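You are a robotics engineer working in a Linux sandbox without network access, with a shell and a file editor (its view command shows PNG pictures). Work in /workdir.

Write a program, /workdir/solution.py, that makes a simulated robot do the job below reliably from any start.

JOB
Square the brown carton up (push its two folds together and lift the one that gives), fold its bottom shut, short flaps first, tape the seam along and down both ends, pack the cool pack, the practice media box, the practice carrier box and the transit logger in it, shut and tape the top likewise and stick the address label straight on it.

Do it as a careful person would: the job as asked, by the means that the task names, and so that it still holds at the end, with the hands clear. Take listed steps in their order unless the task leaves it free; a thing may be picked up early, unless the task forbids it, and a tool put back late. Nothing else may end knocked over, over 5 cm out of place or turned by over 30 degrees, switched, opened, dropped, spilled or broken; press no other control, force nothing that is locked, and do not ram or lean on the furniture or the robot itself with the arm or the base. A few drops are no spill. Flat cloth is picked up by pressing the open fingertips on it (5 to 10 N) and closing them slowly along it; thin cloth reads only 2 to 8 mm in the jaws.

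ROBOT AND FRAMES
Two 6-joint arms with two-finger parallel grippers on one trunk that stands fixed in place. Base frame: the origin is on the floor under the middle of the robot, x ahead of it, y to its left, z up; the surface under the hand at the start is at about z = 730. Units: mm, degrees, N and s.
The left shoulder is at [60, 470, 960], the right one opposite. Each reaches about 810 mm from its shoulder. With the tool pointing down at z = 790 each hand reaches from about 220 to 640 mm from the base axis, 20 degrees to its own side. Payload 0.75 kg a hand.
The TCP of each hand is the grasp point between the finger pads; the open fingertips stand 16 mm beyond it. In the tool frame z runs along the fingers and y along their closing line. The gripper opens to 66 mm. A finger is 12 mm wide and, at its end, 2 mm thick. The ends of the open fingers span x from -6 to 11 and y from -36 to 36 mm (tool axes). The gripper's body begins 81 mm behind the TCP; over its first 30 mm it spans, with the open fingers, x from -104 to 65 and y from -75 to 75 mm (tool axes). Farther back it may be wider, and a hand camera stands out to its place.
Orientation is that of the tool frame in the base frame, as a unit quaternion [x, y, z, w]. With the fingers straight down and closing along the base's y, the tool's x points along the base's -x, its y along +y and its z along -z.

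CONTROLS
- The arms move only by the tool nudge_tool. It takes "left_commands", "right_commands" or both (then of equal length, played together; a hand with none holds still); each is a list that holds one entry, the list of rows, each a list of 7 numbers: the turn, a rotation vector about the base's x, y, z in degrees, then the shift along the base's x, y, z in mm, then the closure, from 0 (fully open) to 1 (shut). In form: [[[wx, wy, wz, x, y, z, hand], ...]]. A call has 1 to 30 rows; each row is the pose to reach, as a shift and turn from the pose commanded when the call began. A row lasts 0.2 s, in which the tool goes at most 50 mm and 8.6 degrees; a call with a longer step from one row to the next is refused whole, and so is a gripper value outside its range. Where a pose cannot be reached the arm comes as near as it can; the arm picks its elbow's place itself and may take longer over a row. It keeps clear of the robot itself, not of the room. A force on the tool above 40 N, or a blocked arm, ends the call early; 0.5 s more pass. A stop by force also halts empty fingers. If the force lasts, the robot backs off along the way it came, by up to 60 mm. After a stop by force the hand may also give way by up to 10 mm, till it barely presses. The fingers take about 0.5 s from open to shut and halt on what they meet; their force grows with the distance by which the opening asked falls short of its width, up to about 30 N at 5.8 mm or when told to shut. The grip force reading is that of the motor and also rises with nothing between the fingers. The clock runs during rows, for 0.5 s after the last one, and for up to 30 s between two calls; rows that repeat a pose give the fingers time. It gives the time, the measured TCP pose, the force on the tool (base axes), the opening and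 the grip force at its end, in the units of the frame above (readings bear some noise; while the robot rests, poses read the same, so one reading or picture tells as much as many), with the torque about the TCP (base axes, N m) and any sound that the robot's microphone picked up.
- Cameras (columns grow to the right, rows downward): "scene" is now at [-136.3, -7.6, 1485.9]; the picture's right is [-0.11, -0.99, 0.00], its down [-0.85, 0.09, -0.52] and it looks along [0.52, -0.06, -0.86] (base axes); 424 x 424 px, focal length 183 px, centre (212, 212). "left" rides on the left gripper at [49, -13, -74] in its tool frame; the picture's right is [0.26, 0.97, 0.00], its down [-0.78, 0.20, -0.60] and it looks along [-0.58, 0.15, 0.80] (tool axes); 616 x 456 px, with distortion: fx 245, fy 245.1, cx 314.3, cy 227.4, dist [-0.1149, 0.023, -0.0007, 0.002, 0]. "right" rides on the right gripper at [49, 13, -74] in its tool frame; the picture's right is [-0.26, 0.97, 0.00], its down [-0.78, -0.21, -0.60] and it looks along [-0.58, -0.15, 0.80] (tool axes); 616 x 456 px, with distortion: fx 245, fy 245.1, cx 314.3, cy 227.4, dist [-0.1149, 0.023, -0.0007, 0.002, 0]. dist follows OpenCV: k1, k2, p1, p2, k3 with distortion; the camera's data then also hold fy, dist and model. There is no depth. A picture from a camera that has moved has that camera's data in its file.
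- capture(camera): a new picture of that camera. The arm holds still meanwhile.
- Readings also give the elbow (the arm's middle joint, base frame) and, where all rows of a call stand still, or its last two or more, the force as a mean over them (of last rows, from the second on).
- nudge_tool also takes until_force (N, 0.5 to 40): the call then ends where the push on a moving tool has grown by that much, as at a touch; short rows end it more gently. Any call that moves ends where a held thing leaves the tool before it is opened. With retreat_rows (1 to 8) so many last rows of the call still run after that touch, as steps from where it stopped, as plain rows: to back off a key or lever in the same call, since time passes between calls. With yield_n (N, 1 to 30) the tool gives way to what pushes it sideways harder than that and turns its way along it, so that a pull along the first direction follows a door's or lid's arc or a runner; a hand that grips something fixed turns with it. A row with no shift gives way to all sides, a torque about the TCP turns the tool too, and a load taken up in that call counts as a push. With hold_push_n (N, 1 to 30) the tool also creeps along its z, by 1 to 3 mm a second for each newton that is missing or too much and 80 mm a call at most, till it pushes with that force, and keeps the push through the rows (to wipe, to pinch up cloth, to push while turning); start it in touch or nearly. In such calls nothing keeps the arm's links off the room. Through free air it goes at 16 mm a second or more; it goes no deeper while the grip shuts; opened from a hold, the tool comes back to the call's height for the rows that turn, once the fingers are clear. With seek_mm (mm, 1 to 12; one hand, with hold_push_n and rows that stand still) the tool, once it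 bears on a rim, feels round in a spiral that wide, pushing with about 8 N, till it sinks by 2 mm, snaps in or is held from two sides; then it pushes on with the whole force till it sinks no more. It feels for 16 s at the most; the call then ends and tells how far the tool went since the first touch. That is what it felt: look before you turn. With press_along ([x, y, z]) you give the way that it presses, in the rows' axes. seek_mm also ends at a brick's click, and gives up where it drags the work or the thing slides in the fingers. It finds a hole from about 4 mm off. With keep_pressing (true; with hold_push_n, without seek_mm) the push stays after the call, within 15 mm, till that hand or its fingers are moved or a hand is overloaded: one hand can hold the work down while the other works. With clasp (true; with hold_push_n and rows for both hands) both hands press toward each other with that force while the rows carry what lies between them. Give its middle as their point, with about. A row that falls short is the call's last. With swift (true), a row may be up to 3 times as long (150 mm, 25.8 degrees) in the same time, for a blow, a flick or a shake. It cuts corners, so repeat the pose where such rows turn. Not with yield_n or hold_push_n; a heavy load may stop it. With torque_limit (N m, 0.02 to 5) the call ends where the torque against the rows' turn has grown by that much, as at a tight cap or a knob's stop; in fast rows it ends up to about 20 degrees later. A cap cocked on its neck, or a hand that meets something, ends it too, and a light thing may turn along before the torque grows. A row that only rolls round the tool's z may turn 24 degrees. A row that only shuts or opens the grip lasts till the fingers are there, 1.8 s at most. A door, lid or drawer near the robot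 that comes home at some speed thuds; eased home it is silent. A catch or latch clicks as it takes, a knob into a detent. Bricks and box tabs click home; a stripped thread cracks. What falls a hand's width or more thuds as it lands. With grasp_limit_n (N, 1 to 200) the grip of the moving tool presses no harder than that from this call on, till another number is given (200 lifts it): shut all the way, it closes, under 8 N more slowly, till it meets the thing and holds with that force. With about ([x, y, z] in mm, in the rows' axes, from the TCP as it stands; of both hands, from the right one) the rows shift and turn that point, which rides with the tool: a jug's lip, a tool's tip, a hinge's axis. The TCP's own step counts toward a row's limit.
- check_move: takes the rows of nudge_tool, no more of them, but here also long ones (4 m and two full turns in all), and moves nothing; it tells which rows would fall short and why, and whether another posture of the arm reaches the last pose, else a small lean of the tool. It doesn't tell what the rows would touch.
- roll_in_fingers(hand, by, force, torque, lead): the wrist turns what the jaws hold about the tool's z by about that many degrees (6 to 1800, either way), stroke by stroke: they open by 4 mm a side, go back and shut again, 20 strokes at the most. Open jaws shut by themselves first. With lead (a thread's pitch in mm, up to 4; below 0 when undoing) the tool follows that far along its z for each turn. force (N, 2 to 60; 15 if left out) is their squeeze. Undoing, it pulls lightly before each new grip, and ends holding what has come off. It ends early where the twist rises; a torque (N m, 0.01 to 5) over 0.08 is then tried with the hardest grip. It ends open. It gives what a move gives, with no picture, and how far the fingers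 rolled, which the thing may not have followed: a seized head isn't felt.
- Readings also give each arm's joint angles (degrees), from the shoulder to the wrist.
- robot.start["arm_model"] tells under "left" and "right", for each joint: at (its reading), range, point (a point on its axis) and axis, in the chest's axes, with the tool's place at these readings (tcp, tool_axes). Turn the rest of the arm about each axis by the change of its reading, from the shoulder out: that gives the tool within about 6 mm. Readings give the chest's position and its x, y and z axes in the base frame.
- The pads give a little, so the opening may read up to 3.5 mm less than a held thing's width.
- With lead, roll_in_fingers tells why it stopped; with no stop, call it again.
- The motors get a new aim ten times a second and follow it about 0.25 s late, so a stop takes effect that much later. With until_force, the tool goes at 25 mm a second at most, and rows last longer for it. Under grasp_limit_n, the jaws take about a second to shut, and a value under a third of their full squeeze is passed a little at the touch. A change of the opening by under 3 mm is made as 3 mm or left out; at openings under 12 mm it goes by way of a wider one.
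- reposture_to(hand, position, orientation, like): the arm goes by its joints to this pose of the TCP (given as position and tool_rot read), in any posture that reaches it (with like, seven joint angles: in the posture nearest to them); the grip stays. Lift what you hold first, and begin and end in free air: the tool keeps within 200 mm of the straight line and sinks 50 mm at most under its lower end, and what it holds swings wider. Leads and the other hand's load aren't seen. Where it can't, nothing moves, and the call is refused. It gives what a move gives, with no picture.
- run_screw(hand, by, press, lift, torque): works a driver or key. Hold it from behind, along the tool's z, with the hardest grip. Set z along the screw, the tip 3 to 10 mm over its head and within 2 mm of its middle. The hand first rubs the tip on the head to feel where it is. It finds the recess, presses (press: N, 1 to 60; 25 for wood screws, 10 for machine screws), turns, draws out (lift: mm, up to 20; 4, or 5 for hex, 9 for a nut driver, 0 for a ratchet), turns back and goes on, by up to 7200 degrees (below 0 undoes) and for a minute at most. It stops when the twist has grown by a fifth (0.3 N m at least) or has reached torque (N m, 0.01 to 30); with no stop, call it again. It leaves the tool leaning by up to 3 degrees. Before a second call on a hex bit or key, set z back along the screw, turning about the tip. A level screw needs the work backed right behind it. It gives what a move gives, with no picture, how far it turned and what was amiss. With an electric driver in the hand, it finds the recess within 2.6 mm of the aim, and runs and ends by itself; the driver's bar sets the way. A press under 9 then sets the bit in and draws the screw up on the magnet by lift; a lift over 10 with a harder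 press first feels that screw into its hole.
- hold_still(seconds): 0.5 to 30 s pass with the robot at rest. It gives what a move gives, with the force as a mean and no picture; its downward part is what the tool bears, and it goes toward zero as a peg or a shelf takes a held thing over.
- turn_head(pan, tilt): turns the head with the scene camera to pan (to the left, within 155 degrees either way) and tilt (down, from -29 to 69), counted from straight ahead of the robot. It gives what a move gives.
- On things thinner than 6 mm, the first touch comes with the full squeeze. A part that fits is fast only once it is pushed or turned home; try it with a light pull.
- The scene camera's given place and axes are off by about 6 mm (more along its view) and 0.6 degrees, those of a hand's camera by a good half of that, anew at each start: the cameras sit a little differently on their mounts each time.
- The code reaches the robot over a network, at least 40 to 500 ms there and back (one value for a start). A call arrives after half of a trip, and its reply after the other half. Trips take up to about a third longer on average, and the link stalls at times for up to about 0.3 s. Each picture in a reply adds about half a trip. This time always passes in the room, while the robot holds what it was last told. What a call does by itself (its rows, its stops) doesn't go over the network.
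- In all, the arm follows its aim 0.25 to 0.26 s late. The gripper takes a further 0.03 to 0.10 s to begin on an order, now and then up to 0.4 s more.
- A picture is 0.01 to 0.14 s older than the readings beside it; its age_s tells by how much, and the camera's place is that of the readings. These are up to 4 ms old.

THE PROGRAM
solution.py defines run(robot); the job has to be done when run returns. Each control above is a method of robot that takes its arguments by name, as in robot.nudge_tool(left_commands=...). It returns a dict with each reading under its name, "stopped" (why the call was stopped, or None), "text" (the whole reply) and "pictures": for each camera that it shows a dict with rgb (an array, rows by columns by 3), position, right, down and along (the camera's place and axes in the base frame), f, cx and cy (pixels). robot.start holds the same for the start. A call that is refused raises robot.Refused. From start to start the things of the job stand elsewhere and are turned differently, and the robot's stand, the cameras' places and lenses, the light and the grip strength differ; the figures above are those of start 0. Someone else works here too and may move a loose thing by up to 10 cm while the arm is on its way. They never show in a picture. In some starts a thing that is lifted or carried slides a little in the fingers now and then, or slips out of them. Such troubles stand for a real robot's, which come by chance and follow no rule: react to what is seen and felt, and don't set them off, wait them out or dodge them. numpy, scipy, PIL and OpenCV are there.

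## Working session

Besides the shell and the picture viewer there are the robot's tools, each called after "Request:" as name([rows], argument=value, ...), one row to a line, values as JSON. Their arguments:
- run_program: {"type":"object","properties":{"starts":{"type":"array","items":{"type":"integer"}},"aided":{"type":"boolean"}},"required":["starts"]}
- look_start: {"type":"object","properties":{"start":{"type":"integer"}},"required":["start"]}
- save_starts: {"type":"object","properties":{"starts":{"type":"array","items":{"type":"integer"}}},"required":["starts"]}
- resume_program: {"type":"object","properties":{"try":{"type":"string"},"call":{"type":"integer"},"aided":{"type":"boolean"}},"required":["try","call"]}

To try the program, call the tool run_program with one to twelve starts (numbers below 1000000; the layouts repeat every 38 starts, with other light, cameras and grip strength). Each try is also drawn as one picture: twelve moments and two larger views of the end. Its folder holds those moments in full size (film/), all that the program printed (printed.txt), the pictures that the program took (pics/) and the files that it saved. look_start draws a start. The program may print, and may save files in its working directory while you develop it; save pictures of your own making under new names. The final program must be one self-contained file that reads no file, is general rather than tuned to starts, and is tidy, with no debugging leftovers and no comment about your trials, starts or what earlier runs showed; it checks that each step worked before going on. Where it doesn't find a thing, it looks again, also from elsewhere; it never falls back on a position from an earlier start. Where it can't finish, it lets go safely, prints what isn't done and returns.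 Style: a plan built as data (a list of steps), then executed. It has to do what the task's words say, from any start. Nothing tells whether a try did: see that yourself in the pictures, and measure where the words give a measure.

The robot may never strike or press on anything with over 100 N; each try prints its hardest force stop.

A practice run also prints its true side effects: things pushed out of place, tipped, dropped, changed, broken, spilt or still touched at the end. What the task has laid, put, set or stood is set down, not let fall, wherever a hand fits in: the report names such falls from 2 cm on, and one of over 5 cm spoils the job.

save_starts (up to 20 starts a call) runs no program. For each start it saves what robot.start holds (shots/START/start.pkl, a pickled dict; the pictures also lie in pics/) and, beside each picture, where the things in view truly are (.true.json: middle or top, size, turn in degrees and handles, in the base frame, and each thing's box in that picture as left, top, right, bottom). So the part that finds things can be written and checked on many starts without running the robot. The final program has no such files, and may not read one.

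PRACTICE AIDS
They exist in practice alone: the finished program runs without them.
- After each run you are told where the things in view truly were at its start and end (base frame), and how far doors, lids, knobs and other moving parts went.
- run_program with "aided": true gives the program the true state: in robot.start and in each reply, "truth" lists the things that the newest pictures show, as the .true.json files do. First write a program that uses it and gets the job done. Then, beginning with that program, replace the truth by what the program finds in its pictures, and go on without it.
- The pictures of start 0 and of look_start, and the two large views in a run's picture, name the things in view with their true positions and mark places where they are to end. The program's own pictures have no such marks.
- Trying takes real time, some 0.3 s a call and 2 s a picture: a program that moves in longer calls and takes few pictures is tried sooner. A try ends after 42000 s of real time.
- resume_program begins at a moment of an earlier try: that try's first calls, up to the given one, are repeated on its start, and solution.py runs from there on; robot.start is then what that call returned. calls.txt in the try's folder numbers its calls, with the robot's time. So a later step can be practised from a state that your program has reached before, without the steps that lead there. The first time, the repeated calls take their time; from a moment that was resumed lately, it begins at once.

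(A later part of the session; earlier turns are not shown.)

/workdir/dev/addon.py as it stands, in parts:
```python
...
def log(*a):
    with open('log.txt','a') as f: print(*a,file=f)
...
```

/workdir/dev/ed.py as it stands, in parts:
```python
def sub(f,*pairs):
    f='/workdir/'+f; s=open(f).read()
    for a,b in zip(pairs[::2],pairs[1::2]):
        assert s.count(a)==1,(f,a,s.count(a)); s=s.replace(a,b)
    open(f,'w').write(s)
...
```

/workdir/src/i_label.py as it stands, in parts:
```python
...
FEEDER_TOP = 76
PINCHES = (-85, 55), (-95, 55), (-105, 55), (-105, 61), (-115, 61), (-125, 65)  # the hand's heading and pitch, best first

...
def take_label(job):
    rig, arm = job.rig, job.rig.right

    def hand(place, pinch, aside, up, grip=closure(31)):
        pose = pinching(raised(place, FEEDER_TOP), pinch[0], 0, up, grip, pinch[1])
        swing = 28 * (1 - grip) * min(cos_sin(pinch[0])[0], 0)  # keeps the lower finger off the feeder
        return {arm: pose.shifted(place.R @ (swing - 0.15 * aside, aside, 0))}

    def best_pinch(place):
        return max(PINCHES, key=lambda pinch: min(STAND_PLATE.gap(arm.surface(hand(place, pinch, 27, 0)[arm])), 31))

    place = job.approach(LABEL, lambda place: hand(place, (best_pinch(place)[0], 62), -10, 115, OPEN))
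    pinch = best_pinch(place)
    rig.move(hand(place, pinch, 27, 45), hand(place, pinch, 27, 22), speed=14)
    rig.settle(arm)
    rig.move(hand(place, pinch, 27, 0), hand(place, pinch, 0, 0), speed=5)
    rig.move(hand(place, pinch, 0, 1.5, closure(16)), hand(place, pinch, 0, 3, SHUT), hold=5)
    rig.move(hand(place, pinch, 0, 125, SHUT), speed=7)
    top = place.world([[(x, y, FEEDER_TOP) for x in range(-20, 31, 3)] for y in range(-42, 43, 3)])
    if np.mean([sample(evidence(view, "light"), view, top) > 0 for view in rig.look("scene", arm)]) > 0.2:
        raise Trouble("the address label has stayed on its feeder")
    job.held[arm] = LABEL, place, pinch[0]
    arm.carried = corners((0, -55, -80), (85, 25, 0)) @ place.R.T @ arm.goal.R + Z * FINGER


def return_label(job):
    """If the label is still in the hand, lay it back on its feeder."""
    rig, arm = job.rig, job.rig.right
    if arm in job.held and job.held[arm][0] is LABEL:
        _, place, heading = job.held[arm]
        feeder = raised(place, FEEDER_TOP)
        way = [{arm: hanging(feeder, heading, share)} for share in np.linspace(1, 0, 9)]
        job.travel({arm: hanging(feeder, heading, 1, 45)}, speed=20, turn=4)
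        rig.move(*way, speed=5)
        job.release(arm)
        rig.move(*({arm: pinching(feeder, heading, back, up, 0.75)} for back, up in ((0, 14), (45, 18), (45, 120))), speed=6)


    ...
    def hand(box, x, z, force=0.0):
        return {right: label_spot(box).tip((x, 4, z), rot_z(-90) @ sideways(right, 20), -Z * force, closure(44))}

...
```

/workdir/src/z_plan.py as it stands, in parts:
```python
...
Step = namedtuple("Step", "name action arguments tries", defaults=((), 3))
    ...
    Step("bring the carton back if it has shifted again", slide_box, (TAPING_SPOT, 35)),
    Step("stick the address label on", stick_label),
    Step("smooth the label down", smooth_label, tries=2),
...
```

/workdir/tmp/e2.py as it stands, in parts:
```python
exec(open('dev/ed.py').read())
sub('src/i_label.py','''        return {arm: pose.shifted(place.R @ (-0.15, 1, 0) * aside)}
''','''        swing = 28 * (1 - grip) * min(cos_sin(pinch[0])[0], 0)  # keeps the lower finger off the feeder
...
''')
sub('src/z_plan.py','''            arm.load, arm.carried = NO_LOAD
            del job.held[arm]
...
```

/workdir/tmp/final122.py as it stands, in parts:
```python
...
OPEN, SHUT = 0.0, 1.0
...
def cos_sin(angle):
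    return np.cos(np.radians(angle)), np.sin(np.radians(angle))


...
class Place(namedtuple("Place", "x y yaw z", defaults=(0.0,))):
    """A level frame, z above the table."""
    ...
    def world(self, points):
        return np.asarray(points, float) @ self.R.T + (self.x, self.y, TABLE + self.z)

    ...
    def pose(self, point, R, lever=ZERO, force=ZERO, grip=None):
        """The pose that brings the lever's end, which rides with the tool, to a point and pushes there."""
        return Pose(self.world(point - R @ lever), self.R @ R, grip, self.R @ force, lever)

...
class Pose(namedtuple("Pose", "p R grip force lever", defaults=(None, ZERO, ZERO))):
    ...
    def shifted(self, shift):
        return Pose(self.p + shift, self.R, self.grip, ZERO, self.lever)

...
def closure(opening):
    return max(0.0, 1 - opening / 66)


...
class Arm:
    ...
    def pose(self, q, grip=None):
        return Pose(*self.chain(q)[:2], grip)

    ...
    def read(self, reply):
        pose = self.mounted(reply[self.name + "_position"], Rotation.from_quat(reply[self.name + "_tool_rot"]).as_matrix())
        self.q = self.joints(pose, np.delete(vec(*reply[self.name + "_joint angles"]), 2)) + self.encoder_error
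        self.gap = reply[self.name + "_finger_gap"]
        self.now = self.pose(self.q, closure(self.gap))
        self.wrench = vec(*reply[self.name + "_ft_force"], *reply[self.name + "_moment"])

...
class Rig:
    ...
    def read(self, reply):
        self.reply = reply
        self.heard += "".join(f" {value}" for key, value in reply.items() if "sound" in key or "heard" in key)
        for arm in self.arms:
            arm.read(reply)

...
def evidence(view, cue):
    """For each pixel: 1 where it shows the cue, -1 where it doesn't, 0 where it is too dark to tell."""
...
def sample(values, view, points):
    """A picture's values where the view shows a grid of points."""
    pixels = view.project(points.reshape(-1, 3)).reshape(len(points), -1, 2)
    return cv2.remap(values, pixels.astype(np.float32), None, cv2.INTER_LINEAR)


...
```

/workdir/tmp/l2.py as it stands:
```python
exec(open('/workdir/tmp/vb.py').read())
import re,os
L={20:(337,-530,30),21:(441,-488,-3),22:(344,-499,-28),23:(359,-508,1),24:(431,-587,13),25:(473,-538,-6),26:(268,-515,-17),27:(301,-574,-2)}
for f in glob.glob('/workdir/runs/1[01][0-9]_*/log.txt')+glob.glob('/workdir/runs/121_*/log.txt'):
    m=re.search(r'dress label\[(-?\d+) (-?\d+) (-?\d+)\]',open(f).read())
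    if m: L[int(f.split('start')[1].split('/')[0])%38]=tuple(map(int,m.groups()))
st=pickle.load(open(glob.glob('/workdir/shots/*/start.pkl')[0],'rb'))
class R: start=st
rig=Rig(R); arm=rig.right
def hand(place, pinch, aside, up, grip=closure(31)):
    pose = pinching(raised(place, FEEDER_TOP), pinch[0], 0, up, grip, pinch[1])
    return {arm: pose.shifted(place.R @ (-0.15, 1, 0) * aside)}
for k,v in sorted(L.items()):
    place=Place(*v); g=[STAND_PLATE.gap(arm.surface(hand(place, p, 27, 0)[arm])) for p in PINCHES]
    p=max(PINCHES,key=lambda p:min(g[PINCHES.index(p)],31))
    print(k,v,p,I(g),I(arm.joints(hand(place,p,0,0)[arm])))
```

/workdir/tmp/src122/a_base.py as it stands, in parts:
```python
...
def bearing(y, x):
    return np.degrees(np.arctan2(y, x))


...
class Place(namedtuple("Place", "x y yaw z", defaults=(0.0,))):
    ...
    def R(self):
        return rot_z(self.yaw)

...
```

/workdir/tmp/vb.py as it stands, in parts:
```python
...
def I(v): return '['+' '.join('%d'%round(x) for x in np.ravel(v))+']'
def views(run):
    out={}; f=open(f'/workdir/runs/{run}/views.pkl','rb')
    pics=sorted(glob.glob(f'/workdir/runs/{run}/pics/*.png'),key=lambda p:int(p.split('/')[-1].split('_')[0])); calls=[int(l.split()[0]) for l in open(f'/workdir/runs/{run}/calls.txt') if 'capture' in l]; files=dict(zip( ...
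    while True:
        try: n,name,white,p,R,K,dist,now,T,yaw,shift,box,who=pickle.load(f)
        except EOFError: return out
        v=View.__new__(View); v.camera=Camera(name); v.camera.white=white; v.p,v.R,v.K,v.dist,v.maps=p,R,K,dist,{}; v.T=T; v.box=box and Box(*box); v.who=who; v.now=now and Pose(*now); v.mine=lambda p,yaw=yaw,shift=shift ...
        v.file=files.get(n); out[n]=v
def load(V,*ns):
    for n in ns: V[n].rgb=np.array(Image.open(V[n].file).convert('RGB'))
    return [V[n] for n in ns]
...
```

Request:
run_program(starts=[20,58,96,5,6], aided=true)

```text
start 20: the program ran to its end; ended at 120 s after 71 calls; force stops 0; side effects: course label is still touched; picture: runs/123_start20/film.png
truly, at the start (base frame, mm): brown carton middle [333.0, 26.0, 732.0], turned -90.0 degrees; cool pack middle [517.0, 219.0, 742.0], turned -71.0 degrees; brown carton inside top [288.0, 26.0, 808.0], turned -90.0 degrees; practice media box middle [355.0, 281.0, 749.0], turned 91.0 degrees; practice carrier box middle [247.0, 283.0, 743.0], turned -115.0 degrees; transit logger middle [337.0, 457.0, 739.0], turned -117.0 degrees; address label middle [337.0, -530.0, 806.0], turned -60.0 degrees; brown carton back wall middle [332.0, -124.0, 741.0], turned to 178.0 degrees (shut 90.0, open 0.0); brown carton left wall middle [333.0, 61.0, 738.0], turned to 2.0 degrees (shut 90.0, open 0.0); brown carton back top flap middle [421.0, -125.0, 741.0], turned to 0.0 degrees (shut 90.0, open 0.0); brown carton front top flap middle [422.0, 25.0, 732.0], turned to 0.0 degrees (shut 90.0, open 0.0); brown carton left top flap middle [418.0, 60.0, 738.0], turned to 0.0 degrees (shut 90.0, open 0.0); brown carton back bottom flap middle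 [243.0, -124.0, 741.0], turned to 0.0 degrees (shut 90.0, open 0.0); brown carton front bottom flap middle [244.0, 26.0, 732.0], turned to 0.0 degrees (shut 90.0, open 0.0); brown carton left bottom flap middle [248.0, 61.0, 738.0], turned to 0.0 degrees (shut 90.0, open 0.0); blue tape gun middle [363.0, -329.0, 759.0], turned 8.0 degrees
truly, at the end (base frame, mm): brown carton middle [333.0, 26.0, 732.0], turned -90.0 degrees; cool pack middle [517.0, 219.0, 742.0], turned -71.0 degrees; brown carton inside top [288.0, 26.0, 808.0], turned -90.0 degrees; practice media box middle [355.0, 281.0, 749.0], turned 91.0 degrees; practice carrier box middle [247.0, 283.0, 743.0], turned -115.0 degrees; transit logger middle [337.0, 457.0, 739.0], turned -117.0 degrees; address label middle [334.0, -465.0, 922.0], turned -91.0 degrees; label feeder middle [359.0, -517.0, 767.0], turned -60.0 degrees; blue tape gun middle [363.0, -329.0, 759.0], turned 8.0 degrees; brown carton left wall middle [333.0, 61.0, 738.0], turned to 2.0 degrees (shut 90.0, open 0.0); brown carton right wall middle [332.0, -159.0, 734.0], turned to 2.0 degrees (shut 90.0, open 0.0); brown carton right top flap middle [417.0, -160.0, 734.0], turned to -0.0 degrees (shut 90.0, open 0.0); brown carton left top flap middle [418.0, 60.0, 738.0], turned to 0.0 degrees (shut 90.0, open 0.0); brown carton left bottom flap middle [248.0, 61.0, 738.0], turned to 0.0 degrees (shut 90.0, open 0.0); brown carton back wall middle [332.0, -124.0, 741.0], turned to 178.0 degrees (shut 90.0, open 0.0); brown carton back top flap middle [421.0, -125.0, 741.0], turned to 0.0 degrees (shut 90.0, open 0.0)
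truly, parts that move: brown carton back wall turns from 90 (shut) to 0 (open) degrees: 178 at the start, 178 to 178 on the way, 178 at the end; brown carton left wall turns from 90 (shut) to 0 (open) degrees: 2 at the start, 2 to 2 on the way, 2 at the end; brown carton back top flap turns from 90 (shut) to 0 (open) degrees: 0 at the start, 0 to 0 on the way, 0 at the end; brown carton front top flap turns from 90 (shut) to 0 (open) degrees: 0 at the start, 0 to 0 on the way, 0 at the end; brown carton left top flap turns from 90 (shut) to 0 (open) degrees: 0 at the start, 0 to 0 on the way, 0 at the end; brown carton back bottom flap turns from 90 (shut) to 0 (open) degrees: 0 at the start, 0 to 0 on the way, 0 at the end; brown carton front bottom flap turns from 90 (shut) to 0 (open) degrees: 0 at the start, 0 to 0 on the way, 0 at the end; brown carton left bottom flap turns from 90 (shut) to 0 (open) degrees: 0 at the start, 0 to 0 on the way, 0 at the end

start 58: the program ran to its end; ended at 113 s after 71 calls; force stops 0; side effects: course label is still touched; picture: runs/123_start58/film.png
truly, at the start (base frame, mm): brown carton middle [333.0, 26.0, 732.0], turned -90.0 degrees; cool pack middle [517.0, 219.0, 742.0], turned -71.0 degrees; brown carton inside top [288.0, 26.0, 808.0], turned -90.0 degrees; practice media box middle [355.0, 281.0, 749.0], turned 91.0 degrees; practice carrier box middle [247.0, 283.0, 743.0], turned -115.0 degrees; transit logger middle [337.0, 457.0, 739.0], turned -117.0 degrees; address label middle [337.0, -530.0, 806.0], turned -60.0 degrees; brown carton front bottom flap middle [244.0, 26.0, 732.0], turned to 0.0 degrees (shut 90.0, open 0.0); brown carton back bottom flap middle [243.0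, -124.0, 741.0], turned to 0.0 degrees (shut 90.0, open 0.0); brown carton back wall middle [332.0, -124.0, 741.0], turned to 178.0 degrees (shut 90.0, open 0.0); brown carton left bottom flap middle [248.0, 61.0, 738.0], turned to 0.0 degrees (shut 90.0, open 0.0); brown carton left wall middle [333.0, 61.0, 738.0], turned to 2.0 degrees (shut 90.0, open 0.0); brown carton front top flap middle [422.0, 25.0, 732.0], turned to 0.0 degrees (shut 90.0, open 0.0); brown carton back top flap middle [421.0, -125.0, 741.0], turned to 0.0 degrees (shut 90.0, open 0.0); brown carton left top flap middle [418.0, 60.0, 738.0], turned to 0.0 degrees (shut 90.0, open 0.0); blue tape gun middle [363.0, -329.0, 759.0], turned 8.0 degrees
truly, at the end (base frame, mm): brown carton middle [333.0, 26.0, 732.0], turned -90.0 degrees; cool pack middle [517.0, 219.0, 742.0], turned -71.0 degrees; brown carton inside top [288.0, 26.0, 808.0], turned -90.0 degrees; practice media box middle [355.0, 281.0, 749.0], turned 91.0 degrees; practice carrier box middle [247.0, 283.0, 743.0], turned -115.0 degrees; transit logger middle [337.0, 457.0, 739.0], turned -117.0 degrees; address label middle [335.0, -465.0, 918.0], turned -93.0 degrees; label feeder middle [359.0, -517.0, 767.0], turned -59.0 degrees; blue tape gun middle [363.0, -329.0, 759.0], turned 8.0 degrees; brown carton left wall middle [333.0, 61.0, 738.0], turned to 2.0 degrees (shut 90.0, open 0.0); brown carton right wall middle [332.0, -159.0, 734.0], turned to 2.0 degrees (shut 90.0, open 0.0); brown carton right top flap middle [417.0, -160.0, 734.0], turned to -0.0 degrees (shut 90.0, open 0.0); brown carton left top flap middle [418.0, 60.0, 738.0], turned to 0.0 degrees (shut 90.0, open 0.0); brown carton left bottom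 flap middle [248.0, 61.0, 738.0], turned to 0.0 degrees (shut 90.0, open 0.0); brown carton back wall middle [332.0, -124.0, 741.0], turned to 178.0 degrees (shut 90.0, open 0.0); brown carton back top flap middle [421.0, -125.0, 741.0], turned to 0.0 degrees (shut 90.0, open 0.0)
truly, parts that move: brown carton front bottom flap turns from 90 (shut) to 0 (open) degrees: 0 at the start, 0 to 0 on the way, 0 at the end; brown carton back bottom flap turns from 90 (shut) to 0 (open) degrees: 0 at the start, 0 to 0 on the way, 0 at the end; brown carton back wall turns from 90 (shut) to 0 (open) degrees: 178 at the start, 178 to 178 on the way, 178 at the end; brown carton left bottom flap turns from 90 (shut) to 0 (open) degrees: 0 at the start, 0 to 0 on the way, 0 at the end; brown carton left wall turns from 90 (shut) to 0 (open) degrees: 2 at the start, 2 to 2 on the way, 2 at the end; brown carton front top flap turns from 90 (shut) to 0 (open) degrees: 0 at the start, 0 to 0 on the way, 0 at the end; brown carton back top flap turns from 90 (shut) to 0 (open) degrees: 0 at the start, 0 to 0 on the way, 0 at the end; brown carton left top flap turns from 90 (shut) to 0 (open) degrees: 0 at the start, 0 to 0 on the way, 0 at the end

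start 96: the program ran to its end; ended at 102 s after 70 calls; force stops 0; side effects: course label is still touched; picture: runs/123_start96/film.png
truly, at the start (base frame, mm): brown carton middle [333.0, 26.0, 732.0], turned -90.0 degrees; cool pack middle [517.0, 219.0, 742.0], turned -71.0 degrees; brown carton inside top [288.0, 26.0, 808.0], turned -90.0 degrees; practice media box middle [355.0, 281.0, 749.0], turned 91.0 degrees; practice carrier box middle [247.0, 283.0, 743.0], turned -115.0 degrees; transit logger middle [337.0, 457.0, 739.0], turned -117.0 degrees; address label middle [337.0, -530.0, 806.0], turned -60.0 degrees; brown carton back wall middle [332.0, -124.0, 741.0], turned to 178.0 degrees (shut 90.0, open 0.0); brown carton back top flap middle [421.0, -125.0, 741.0], turned to 0.0 degrees (shut 90.0, open 0.0); brown carton back bottom flap middle [243.0, -124.0, 741.0], turned to 0.0 degrees (shut 90.0, open 0.0); brown carton left wall middle [333.0, 61.0, 738.0], turned to 2.0 degrees (shut 90.0, open 0.0); brown carton front top flap middle [422.0, 25.0, 732.0], turned to 0.0 degrees (shut 90.0, open 0.0); brown carton front bottom flap middle [244.0, 26.0, 732.0], turned to 0.0 degrees (shut 90.0, open 0.0); brown carton left top flap middle [418.0, 60.0, 738.0], turned to 0.0 degrees (shut 90.0, open 0.0); brown carton left bottom flap middle [248.0, 61.0, 738.0], turned to 0.0 degrees (shut 90.0, open 0.0); blue tape gun middle [363.0, -329.0, 759.0], turned 8.0 degrees
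truly, at the end (base frame, mm): brown carton middle [333.0, 26.0, 732.0], turned -90.0 degrees; cool pack middle [517.0, 219.0, 742.0], turned -71.0 degrees; brown carton inside top [288.0, 26.0, 808.0], turned -90.0 degrees; practice media box middle [355.0, 281.0, 749.0], turned 91.0 degrees; practice carrier box middle [247.0, 283.0, 743.0], turned -115.0 degrees; transit logger middle [337.0, 457.0, 739.0], turned -117.0 degrees; address label middle [334.0, -467.0, 920.0], turned -93.0 degrees; label feeder middle [360.0, -518.0, 767.0], turned -58.0 degrees; blue tape gun middle [363.0, -329.0, 759.0], turned 8.0 degrees; brown carton left wall middle [333.0, 61.0, 738.0], turned to 2.0 degrees (shut 90.0, open 0.0); brown carton right wall middle [332.0, -159.0, 734.0], turned to 2.0 degrees (shut 90.0, open 0.0); brown carton right top flap middle [417.0, -160.0, 734.0], turned to -0.0 degrees (shut 90.0, open 0.0); brown carton left top flap middle [418.0, 60.0, 738.0], turned to 0.0 degrees (shut 90.0, open 0.0); brown carton left bottom flap middle [248.0, 61.0, 738.0], turned to 0.0 degrees (shut 90.0, open 0.0); brown carton back wall middle [332.0, -124.0, 741.0], turned to 178.0 degrees (shut 90.0, open 0.0); brown carton back top flap middle [421.0, -125.0, 741.0], turned to 0.0 degrees (shut 90.0, open 0.0)
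truly, parts that move: brown carton back wall turns from 90 (shut) to 0 (open) degrees: 178 at the start, 178 to 178 on the way, 178 at the end; brown carton back top flap turns from 90 (shut) to 0 (open) degrees: 0 at the start, 0 to 0 on the way, 0 at the end; brown carton back bottom flap turns from 90 (shut) to 0 (open) degrees: 0 at the start, 0 to 0 on the way, 0 at the end; brown carton left wall turns from 90 (shut) to 0 (open) degrees: 2 at the start, 2 to 2 on the way, 2 at the end; brown carton front top flap turns from 90 (shut) to 0 (open) degrees: 0 at the start, 0 to 0 on the way, 0 at the end; brown carton front bottom flap turns from 90 (shut) to 0 (open) degrees: 0 at the start, 0 to 0 on the way, 0 at the end; brown carton left top flap turns from 90 (shut) to 0 (open) degrees: 0 at the start, 0 to 0 on the way, 0 at the end; brown carton left bottom flap turns from 90 (shut) to 0 (open) degrees: 0 at the start, 0 to 0 on the way, 0 at the end

start 5: the program ran to its end; ended at 120 s after 70 calls; force stops 0; side effects: course label is still touched; picture: runs/123_start5/film.png
truly, at the start (base frame, mm): brown carton middle [395.0, 20.0, 732.0], turned -128.0 degrees; cool pack middle [336.0, 263.0, 742.0], turned 77.0 degrees; brown carton inside top [360.0, 47.0, 808.0], turned -128.0 degrees; practice media box middle [299.0, 378.0, 749.0], turned -179.0 degrees; practice carrier box middle [446.0, 400.0, 743.0], turned 143.0 degrees; transit logger middle [549.0, 200.0, 739.0], turned 53.0 degrees; address label middle [340.0, -515.0, 806.0], turned -71.0 degrees; brown carton back wall middle [304.0, -99.0, 741.0], turned to 178.0 degrees (shut 90.0, open 0.0); brown carton left wall middle [417.0, 47.0, 738.0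], turned to 2.0 degrees (shut 90.0, open 0.0); brown carton back top flap middle [374.0, -153.0, 741.0], turned to 0.0 degrees (shut 90.0, open 0.0); brown carton back bottom flap middle [233.0, -45.0, 741.0], turned to 0.0 degrees (shut 90.0, open 0.0); brown carton front top flap middle [466.0, -35.0, 732.0], turned to 0.0 degrees (shut 90.0, open 0.0); brown carton front bottom flap middle [325.0, 74.0, 732.0], turned to 0.0 degrees (shut 90.0, open 0.0); brown carton left top flap middle [484.0, -4.0, 738.0], turned to 0.0 degrees (shut 90.0, open 0.0); brown carton left bottom flap middle [349.0, 99.0, 738.0], turned to 0.0 degrees (shut 90.0, open 0.0); blue tape gun middle [441.0, -334.0, 759.0], turned 3.0 degrees
truly, at the end (base frame, mm): brown carton middle [395.0, 20.0, 732.0], turned -128.0 degrees; cool pack middle [336.0, 263.0, 742.0], turned 77.0 degrees; brown carton inside top [360.0, 47.0, 808.0], turned -128.0 degrees; practice media box middle [299.0, 378.0, 749.0], turned -179.0 degrees; practice carrier box middle [446.0, 400.0, 743.0], turned 143.0 degrees; transit logger middle [549.0, 200.0, 739.0], turned 53.0 degrees; address label middle [328.0, -476.0, 910.0], turned -95.0 degrees; label feeder middle [365.0, -507.0, 767.0], turned -71.0 degrees; blue tape gun middle [441.0, -334.0, 759.0], turned 3.0 degrees; brown carton left bottom flap middle [349.0, 99.0, 738.0], turned to 0.0 degrees (shut 90.0, open 0.0); brown carton right top flap middle [350.0, -179.0, 734.0], turned to -0.0 degrees (shut 90.0, open 0.0); brown carton front bottom flap middle [325.0, 74.0, 732.0], turned to 0.0 degrees (shut 90.0, open 0.0); brown carton back top flap middle [374.0, -153.0, 741.0], turned to 0.0 degrees (shut 90.0, open 0.0); brown carton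 left wall middle [417.0, 47.0, 738.0], turned to 2.0 degrees (shut 90.0, open 0.0); brown carton back wall middle [304.0, -99.0, 741.0], turned to 178.0 degrees (shut 90.0, open 0.0)
truly, parts that move: brown carton back wall turns from 90 (shut) to 0 (open) degrees: 178 at the start, 178 to 178 on the way, 178 at the end; brown carton left wall turns from 90 (shut) to 0 (open) degrees: 2 at the start, 2 to 2 on the way, 2 at the end; brown carton back top flap turns from 90 (shut) to 0 (open) degrees: 0 at the start, 0 to 0 on the way, 0 at the end; brown carton back bottom flap turns from 90 (shut) to 0 (open) degrees: 0 at the start, 0 to 0 on the way, 0 at the end; brown carton front top flap turns from 90 (shut) to 0 (open) degrees: 0 at the start, 0 to 0 on the way, 0 at the end; brown carton front bottom flap turns from 90 (shut) to 0 (open) degrees: 0 at the start, 0 to 0 on the way, 0 at the end; brown carton left top flap turns from 90 (shut) to 0 (open) degrees: 0 at the start, 0 to 0 on the way, 0 at the end; brown carton left bottom flap turns from 90 (shut) to 0 (open) degrees: 0 at the start, 0 to 0 on the way, 0 at the end

start 6: the program ran to its end; ended at 93 s after 70 calls; force stops 0; side effects: course label is still touched; picture: runs/123_start6/film.png
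truly, at the start (base frame, mm): brown carton middle [354.0, -45.0, 732.0], turned -70.0 degrees; cool pack middle [340.0, 164.0, 742.0], turned -5.0 degrees; brown carton inside top [312.0, -60.0, 808.0], turned -70.0 degrees; practice media box middle [370.0, 318.0, 749.0], turned -1.0 degrees; practice carrier box middle [467.0, 161.0, 743.0], turned -95.0 degrees; transit logger middle [532.0, 330.0, 739.0], turned 173.0 degrees; address label middle [289.0, -543.0, 806.0], turned -96.0 degrees; brown carton left wall middle [342.0, -12.0, 738.0], turned to 2.0 degrees (shut 90.0, open 0.0); brown carton left top flap middle [422.0, 17.0, 738.0], turned to 0.0 degrees (shut 90.0, open 0.0); brown carton left bottom flap middle [262.0, -41.0, 738.0], turned to 0.0 degrees (shut 90.0, open 0.0); brown carton front bottom flap middle [270.0, -75.0, 732.0], turned to 0.0 degrees (shut 90.0, open 0.0); brown carton front top flap middle [437.0, -15.0, 732.0], turned to 0.0 degrees (shut 90.0, open 0.0); brown carton back bottom flap middle [322.0, -216.0, 741.0], turned to 0.0 degrees (shut 90.0, open 0.0); brown carton back wall middle [405.0, -186.0, 741.0], turned to 178.0 degrees (shut 90.0, open 0.0); brown carton back top flap middle [489.0, -155.0, 741.0], turned to 0.0 degrees (shut 90.0, open 0.0); blue tape gun middle [440.0, -366.0, 759.0], turned 8.0 degrees
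truly, at the end (base frame, mm): brown carton middle [354.0, -45.0, 732.0], turned -70.0 degrees; cool pack middle [340.0, 164.0, 742.0], turned -5.0 degrees; brown carton inside top [312.0, -60.0, 808.0], turned -70.0 degrees; practice media box middle [370.0, 318.0, 749.0], turned -1.0 degrees; practice carrier box middle [467.0, 161.0, 743.0], turned -95.0 degrees; transit logger middle [532.0, 330.0, 739.0], turned 173.0 degrees; address label middle [327.0, -458.0, 918.0], turned -37.0 degrees; label feeder middle [314.0, -547.0, 767.0], turned -94.0 degrees; blue tape gun middle [440.0, -366.0, 759.0], turned 8.0 degrees; brown carton right bottom flap middle [337.0, -248.0, 734.0], turned to -0.0 degrees (shut 90.0, open 0.0); brown carton back bottom flap middle [322.0, -216.0, 741.0], turned to 0.0 degrees (shut 90.0, open 0.0); brown carton right wall middle [417.0, -219.0, 734.0], turned to 2.0 degrees (shut 90.0, open 0.0); brown carton back wall middle [405.0, -186.0, 741.0], turned to 178.0 degrees (shut 90.0, open 0.0); brown carton right top flap middle [497.0, -190.0, 734.0], turned to -0.0 degrees (shut 90.0, open 0.0); brown carton back top flap middle [489.0, -155.0, 741.0], turned to 0.0 degrees (shut 90.0, open 0.0); brown carton left top flap middle [422.0, 17.0, 738.0], turned to 0.0 degrees (shut 90.0, open 0.0)
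truly, parts that move: brown carton left wall turns from 90 (shut) to 0 (open) degrees: 2 at the start, 2 to 2 on the way, 2 at the end; brown carton left top flap turns from 90 (shut) to 0 (open) degrees: 0 at the start, 0 to 0 on the way, 0 at the end; brown carton left bottom flap turns from 90 (shut) to 0 (open) degrees: 0 at the start, 0 to 0 on the way, 0 at the end; brown carton front bottom flap turns from 90 (shut) to 0 (open) degrees: 0 at the start, 0 to 0 on the way, 0 at the end; brown carton front top flap turns from 90 (shut) to 0 (open) degrees: 0 at the start, 0 to 0 on the way, 0 at the end; brown carton back bottom flap turns from 90 (shut) to 0 (open) degrees: 0 at the start, 0 to 0 on the way, 0 at the end; brown carton back wall turns from 90 (shut) to 0 (open) degrees: 178 at the start, 178 to 178 on the way, 178 at the end; brown carton back top flap turns from 90 (shut) to 0 (open) degrees: 0 at the start, 0 to 0 on the way, 0 at the end
```

```bash
cd /workdir && for s in 20 58 96 5 6; do echo S$s; grep "   L\|!!\|taken\|find\|SHORT\|STOP" runs/123_start$s/log.txt | cut -c1-150; done
```

```text
S20
== 0 calibrate and find the things call 0 clock 0 10:55:15
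  find address label [328 -534 30] T[331 -533 30 76 0]
   L 30 tip [-57 49 19] e [0 0 -3] lab [0 0 0] yaw 0 tilt 0 feeder [26 0]
   L 34 tip [-53 22 1] e [0 0 1] lab [0 0 0] yaw 0 tilt 0 feeder [26 0]
   L 37 tip [-53 20 7] e [1 -2 4] lab [2 5 1] yaw 2 tilt 4 feeder [26 0]
   L 40 tip [-56 25 127] e [-3 3 2] lab [-5 24 106] yaw 7 tilt 57 feeder [26 0]
  taken -115
   L returned tip [-36 64 121] e [-1 1 1] lab [-2 49 82] yaw -30 tilt 62 feeder [26 0]
   L 54 tip [-65 11 115] e [3 0 0] lab [-36 27 61] yaw -52 tilt 73 feeder [26 0]
!! the address label is not to be seen
S58
== 0 calibrate and find the things call 0 clock 0 10:55:02
  find address label [329 -533 30] T[331 -533 30 76 0]
   L 30 tip [-62 48 20] e [2 -1 -2] lab [0 0 0] yaw 0 tilt 0 feeder [26 0]
   L 34 tip [-60 24 1] e [-1 1 1] lab [0 0 0] yaw 0 tilt 0 feeder [26 0]
   L 37 tip [-58 21 5] e [-6 -1 2] lab [5 6 11] yaw -5 tilt 27 feeder [26 0]
   L 40 tip [-54 26 125] e [-2 4 0] lab [8 31 112] yaw 26 tilt 50 feeder [26 0]
  taken -125
   L returned tip [-28 61 121] e [-2 2 1] lab [10 45 77] yaw -32 tilt 64 feeder [26 0]
   L 54 tip [-64 12 115] e [3 0 0] lab [-32 23 58] yaw -82 tilt 83 feeder [26 0]
!! the address label is not to be seen
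S96
== 0 calibrate and find the things call 0 clock 0 10:55:00
  find address label [329 -534 31] T[332 -533 30 76 0]
   L 30 tip [-66 49 20] e [-1 0 -2] lab [0 0 0] yaw 0 tilt 0 feeder [26 0]
   L 33 tip [-60 23 -2] e [0 1 -2] lab [0 0 0] yaw 0 tilt 0 feeder [26 0]
   L 36 tip [-61 19 2] e [-8 -2 -1] lab [-5 -1 19] yaw -40 tilt 63 feeder [26 -1]
   L 39 tip [-52 23 125] e [1 1 0] lab [10 27 110] yaw 27 tilt 49 feeder [26 -1]
  taken -125
   L returned tip [-28 60 119] e [-1 1 -1] lab [7 42 75] yaw -34 tilt 64 feeder [26 -1]
   L 53 tip [-65 11 115] e [2 0 0] lab [-33 21 59] yaw -62 tilt 73 feeder [26 -1]
!! the address label is not to be seen
S5
== 0 calibrate and find the things call 0 clock 0 10:55:02
  find address label [337 -517 20] T[339 -516 19 76 0]
   L 30 tip [-62 46 21] e [0 -1 -1] lab [0 0 0] yaw 0 tilt 0 feeder [27 0]
   L 33 tip [-58 21 -1] e [-1 0 -1] lab [0 0 0] yaw 0 tilt 0 feeder [27 0]
   L 36 tip [-54 19 2] e [-2 -1 -1] lab [8 -5 3] yaw 6 tilt 6 feeder [26 -1]
   L 39 tip [-53 20 125] e [-1 -1 0] lab [6 5 111] yaw 15 tilt 43 feeder [26 -1]
  taken -115
   L returned tip [-35 62 120] e [-1 0 0] lab [-16 37 62] yaw -69 tilt 74 feeder [26 -1]
   L 53 tip [-56 9 117] e [1 -2 2] lab [-52 0 51] yaw -107 tilt 81 feeder [26 -1]
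!! the address label is not to be seen
S6
== 0 calibrate and find the things call 0 clock 0 10:55:02
  find address label [284 -542 -6] T[286 -544 -6 76 0]
   L 30 tip [-63 50 21] e [0 -1 -1] lab [0 0 0] yaw 0 tilt 0 feeder [25 0]
   L 33 tip [-58 24 0] e [2 0 0] lab [0 0 0] yaw 0 tilt 0 feeder [25 0]
   L 36 tip [-62 21 3] e [-11 -2 0] lab [-1 -3 6] yaw 1 tilt 6 feeder [25 -1]
   L 39 tip [-53 23 126] e [-1 0 1] lab [11 30 115] yaw 39 tilt 42 feeder [25 -1]
  taken -125
   L returned tip [-26 62 120] e [0 2 0] lab [8 67 64] yaw -24 tilt 75 feeder [25 -1]
   L 53 tip [-56 15 115] e [2 2 0] lab [-23 51 52] yaw -42 tilt 84 feeder [25 -1]
!! the address label is not to be seen
```

```bash
cd /workdir && cat > tmp/e3.py <<'E'
exec(open('dev/ed.py').read())
sub('src/i_label.py','''        swing = 28 * (1 - grip) * min(cos_sin(pinch[0])[0], 0)  # keeps the lower finger off the feeder
        return {arm: pose.shifted(place.R @ (swing - 0.15 * aside, aside, 0))}
''','''        return {arm: pose.shifted(place.R @ (-0.15, 1, 0) * aside)}
''',
'hand(place, pinch, 27, 0)[arm]','hand(place, pinch, 16, 0)[arm]',
'hand(place, pinch, 27, 45), hand(place, pinch, 27, 22)','hand(place, pinch, 16, 45), hand(place, pinch, 16, 22)',
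'hand(place, pinch, 27, 0), hand(place, pinch, 0, 0)','hand(place, pinch, 16, -1), hand(place, pinch, -1, -1.5)',
'hand(place, pinch, 0, 1.5, closure(16)), hand(place, pinch, 0, 3, SHUT), hold=5','hand(place, pinch, -1, -1.5, closure(16)), hand(place, pinch, 0, 3, SHUT), hold=5',
'(-105, 61), (-115, 61), (-125, 65)','(-105, 59), (-112, 61), (-120, 64)',
'If the label is still in the hand, lay it back on its feeder.','If the label is still in the hand, lay it on its feeder and open the fingers.')
sub('src/z_plan.py','Step("stick the address label on", stick_label)','Step("stick the address label on", stick_label, tries=4)')
E
python3 tmp/e3.py; sed -i 's/hand(place, p, 27, 0)/hand(place, p, 16, 0)/' tmp/l2.py; python3 tmp/l2.py | grep -v "(-85, 55)"
cat > tmp/l3.py <<'E'
exec(open('/workdir/tmp/vb.py').read())
import os,re
def frac(place,vs):
    top = place.world([[(x, y, FEEDER_TOP) for x in range(-20, 31, 3)] for y in range(-42, 43, 3)])
    return [np.mean(sample(evidence(view, "light"), view, top) > 0) for view in vs]
for run in sorted(r for p in ('113','114','117','121') for r in os.listdir('/workdir/runs') if r.startswith(p+'_')):
    V=views(run); ns=[n for n in V if 'take_label' in str(V[n].who)]
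    if not ns: continue
    place=Place(*map(int,re.findall(r'find address label \[(-?\d+) (-?\d+) (-?\d+)\]',open(f'/workdir/runs/{run}/log.txt').read())[-1]))
    print(run[9:],I(np.array(frac(place,load(V,*ns[-4:])))*100),end='; ')
E
python3 tmp/l3.py
```

```text
0 (352, -518, 28) (-95, 55) [23 31 40 44 52 61] [18 3 153 -63 40 46]
5 (338, -515, 19) (-95, 55) [24 32 41 45 52 61] [22 4 150 -53 45 50]
6 (286, -543, -6) (-105, 55) [23 29 37 41 46 46] [17 7 146 -33 55 52]
8 (274, -508, -18) (-95, 55) [26 36 42 41 41 41] [27 9 143 -26 59 65]
10 (309, -578, 4) (-105, 55) [23 30 38 42 49 57] [8 6 148 -46 49 44]
20 (337, -530, 30) (-112, 61) [9 15 24 29 38 48] [10 2 150 -48 41 23]
26 (268, -515, -17) (-95, 55) [23 32 35 35 35 35] [26 8 145 -27 58 65]
27 (301, -574, -2) (-95, 55) [23 31 40 44 51 59] [12 5 150 -47 48 53]
119 [85 70 0 0]; 122 [93 63 0 0]; 155 [91 72 0 0]; 159 [95 72 0 0]; 161 [92 73 0 0]; 163 [86 69 0 0]; 165 [86 70 0 0]; 167 [88 75 0 0]; 168 [88 75 0 0]; 56 [93 75 0 0]; 95 [87 76 0 0]; 152 [95 63 0 0]; 153 [88 70 0 0]; 154 [92 70 0 0]; 156 [97 77 0 0]; 157 [91 64 0 0]; 160 [86 60 0 0]; 162 [88 70 0 0]; 167 [87 72 0 0]; 168 [90 73 0 0]; 169 [90 70 0 0]; 170 [95 67 0 0]; 119 [86 69 0 0]; 122 [93 63 0 0]; 153 [85 71 0 0]; 169 [89 70 0 0]; 194 [93 74 0 0]; 207 [90 73 0 0]; 56 [93 75 0 0]; 228 [95 66 0 0]; 229 [84 73 0 0]; 231 [85 78 0 0]; 233 [90 67 0 0]; 234 [91 67 0 0]; 235 [93 73 0 0]; 238 [85 70 0 0]; 240 [89 73 0 0]; 242 [98 74 0 0]; 244 [90 72 0 0]; 247 [87 74 0 0]; 
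```

```bash
cd /workdir && sed -n '/    def surface/,/^$/p' src/a_base.py; cat > tmp/l4.py <<'E'
exec(open('/workdir/tmp/vb.py').read())
import os,re,sys
for run in sorted(r for p in sys.argv[1:] for r in os.listdir('/workdir/runs') if r.startswith(p+'_')):
    V=views(run); ns=[n for n in V if 'take_label' in str(V[n].who)]
    if not ns: continue
    txt=open(f'/workdir/runs/{run}/log.txt').read()
    place=Place(*map(int,re.findall(r'find address label \[(-?\d+) (-?\d+) (-?\d+)\]',txt)[-1]))
    z=V[ns[-1]].now.R[:,2]@place.R; h=bearing(z[1],z[0])
    if h<-90: print(run,int(run[9:])%38,I(place[:3]),I((h,np.degrees(np.arcsin(-z[2])))),re.findall(r'   true (.*)',txt))
E
python3 tmp/l4.py 109 113 114 117 121; python3 - <<'E'
import json,numpy as np
d=json.load(open('/workdir/runs/122_start20/pics/754_right.json'))
C=np.array([d['right'],d['down'],d['along']]).T; M=np.array([[-0.26,0.97,0],[-0.78,-0.21,-0.6],[-0.58,-0.15,0.8]]).T
z=(C@M.T)[:,2]; print(np.degrees(np.arctan2(z[1],z[0]))-30,np.degrees(np.arcsin(-z[2])))
E
```

```text
    def surface(self, pose):
        """Points on the hand and on what it carries."""
        return np.vstack([hand_points(pose.grip or OPEN), self.carried]) @ pose.R.T + pose.p
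109_start119 5 [338 -517 20] [-105 55] ['[4 3 2] -2.5 7.0', '[2 3 2] -0.5 8.0', '[2 3 0] -0.5 0.0', '[0 6 0] -0.2 0.0']
109_start120 6 [287 -544 -6] [-105 56] ['[-3 3 2] 0.3 7.0', '[-3 3 0] -0.7 0.0', '[-4 2 0] -0.7 0.0']
109_start122 8 [273 -506 -18] [-96 55] ['[3 -3 0] -0.4 2.0', '[3 -3 0] -1.4 0.0', '[2 -3 0] -0.4 0.0']
109_start76 0 [354 -519 30] [-104 55] ['[3 3 2] -1.3 7.0', '[3 4 0] -1.3 0.0', '[3 1 0] -1.8 0.0']
109_start86 10 [308 -579 3] [-105 56] ['[5 -1 1] 1.3 3.0', '[5 -1 1] -0.7 3.0', '[5 -1 0] -0.7 0.0', '[6 -2 0] -1.4 0.0']
113_start119 5 [338 -518 19] [-105 55] ['[4 5 2] -0.6 8.0', '[4 6 0] -0.6 0.0', '[3 5 0] -1.4 0.0']
113_start122 8 [274 -506 -18] [-96 55] ['[4 0 2] 0.7 8.0', '[4 0 0] 0.7 0.0', '[5 0 0] 0.7 0.0']
114_start152 0 [352 -520 29] [-104 56] ['[0 2 2] -0.1 6.0', '[-1 3 0] -1.1 0.0', '[-4 3 0] -0.5 0.0']
114_start157 5 [337 -515 19] [-105 55] ['[3 2 4] -2.9 12.0', '[2 3 0] -5.9 0.0', '[1 3 0] -4.6 0.0']
114_start160 8 [272 -509 -20] [-95 55] ['[2 3 3] 0.4 8.0', '[2 3 0] -0.6 0.0', '[0 3 0] -0.1 0.0']
114_start162 10 [309 -579 4] [-105 55] ['[6 7 5] 0.1 12.0', '[7 8 0] -0.9 0.0', '[3 7 0] -1.2 0.0']
117_start119 5 [337 -516 21] [-106 55] ['[6 2 4] -3.2 12.0', '[5 2 3] 0.8 11.0', '[5 2 0] -0.2 0.0', '[2 2 0] -0.4 0.0']
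117_start122 8 [274 -507 -18] [-95 55] ['[5 2 3] 0.5 9.0', '[5 2 0] -0.5 0.0', '[8 1 0] -0.1 0.0']
121_start228 0 [351 -518 30] [-104 61] ['[10 5 5] 10.9 9.0', '[9 4 5] 1.9 9.0', '[12 4 0] 0.9 0.0', '[8 3 0] 0.9 0.0']
121_start233 5 [337 -517 20] [-105 55] ['[2 2 4] -4.3 13.0', '[1 3 3] 0.7 10.0', '[-1 2 0] 0.7 0.0', '[-2 2 0] -0.1 0.0']
121_start234 6 [286 -546 -5] [-105 56] ['[-2 3 4] -0.5 12.0', '[-3 3 3] 0.5 11.0', '[-3 4 0] -0.5 0.0', '[-6 5 0] -1.5 0.0']
121_start238 10 [309 -579 4] [-105 56] ['[2 4 1] -2.6 4.0', '[0 2 1] -1.6 5.0', '[0 2 0] -1.6 0.0', '[-1 2 0] -1.6 0.0']
-116.15301795289339 64.92854167827474
```

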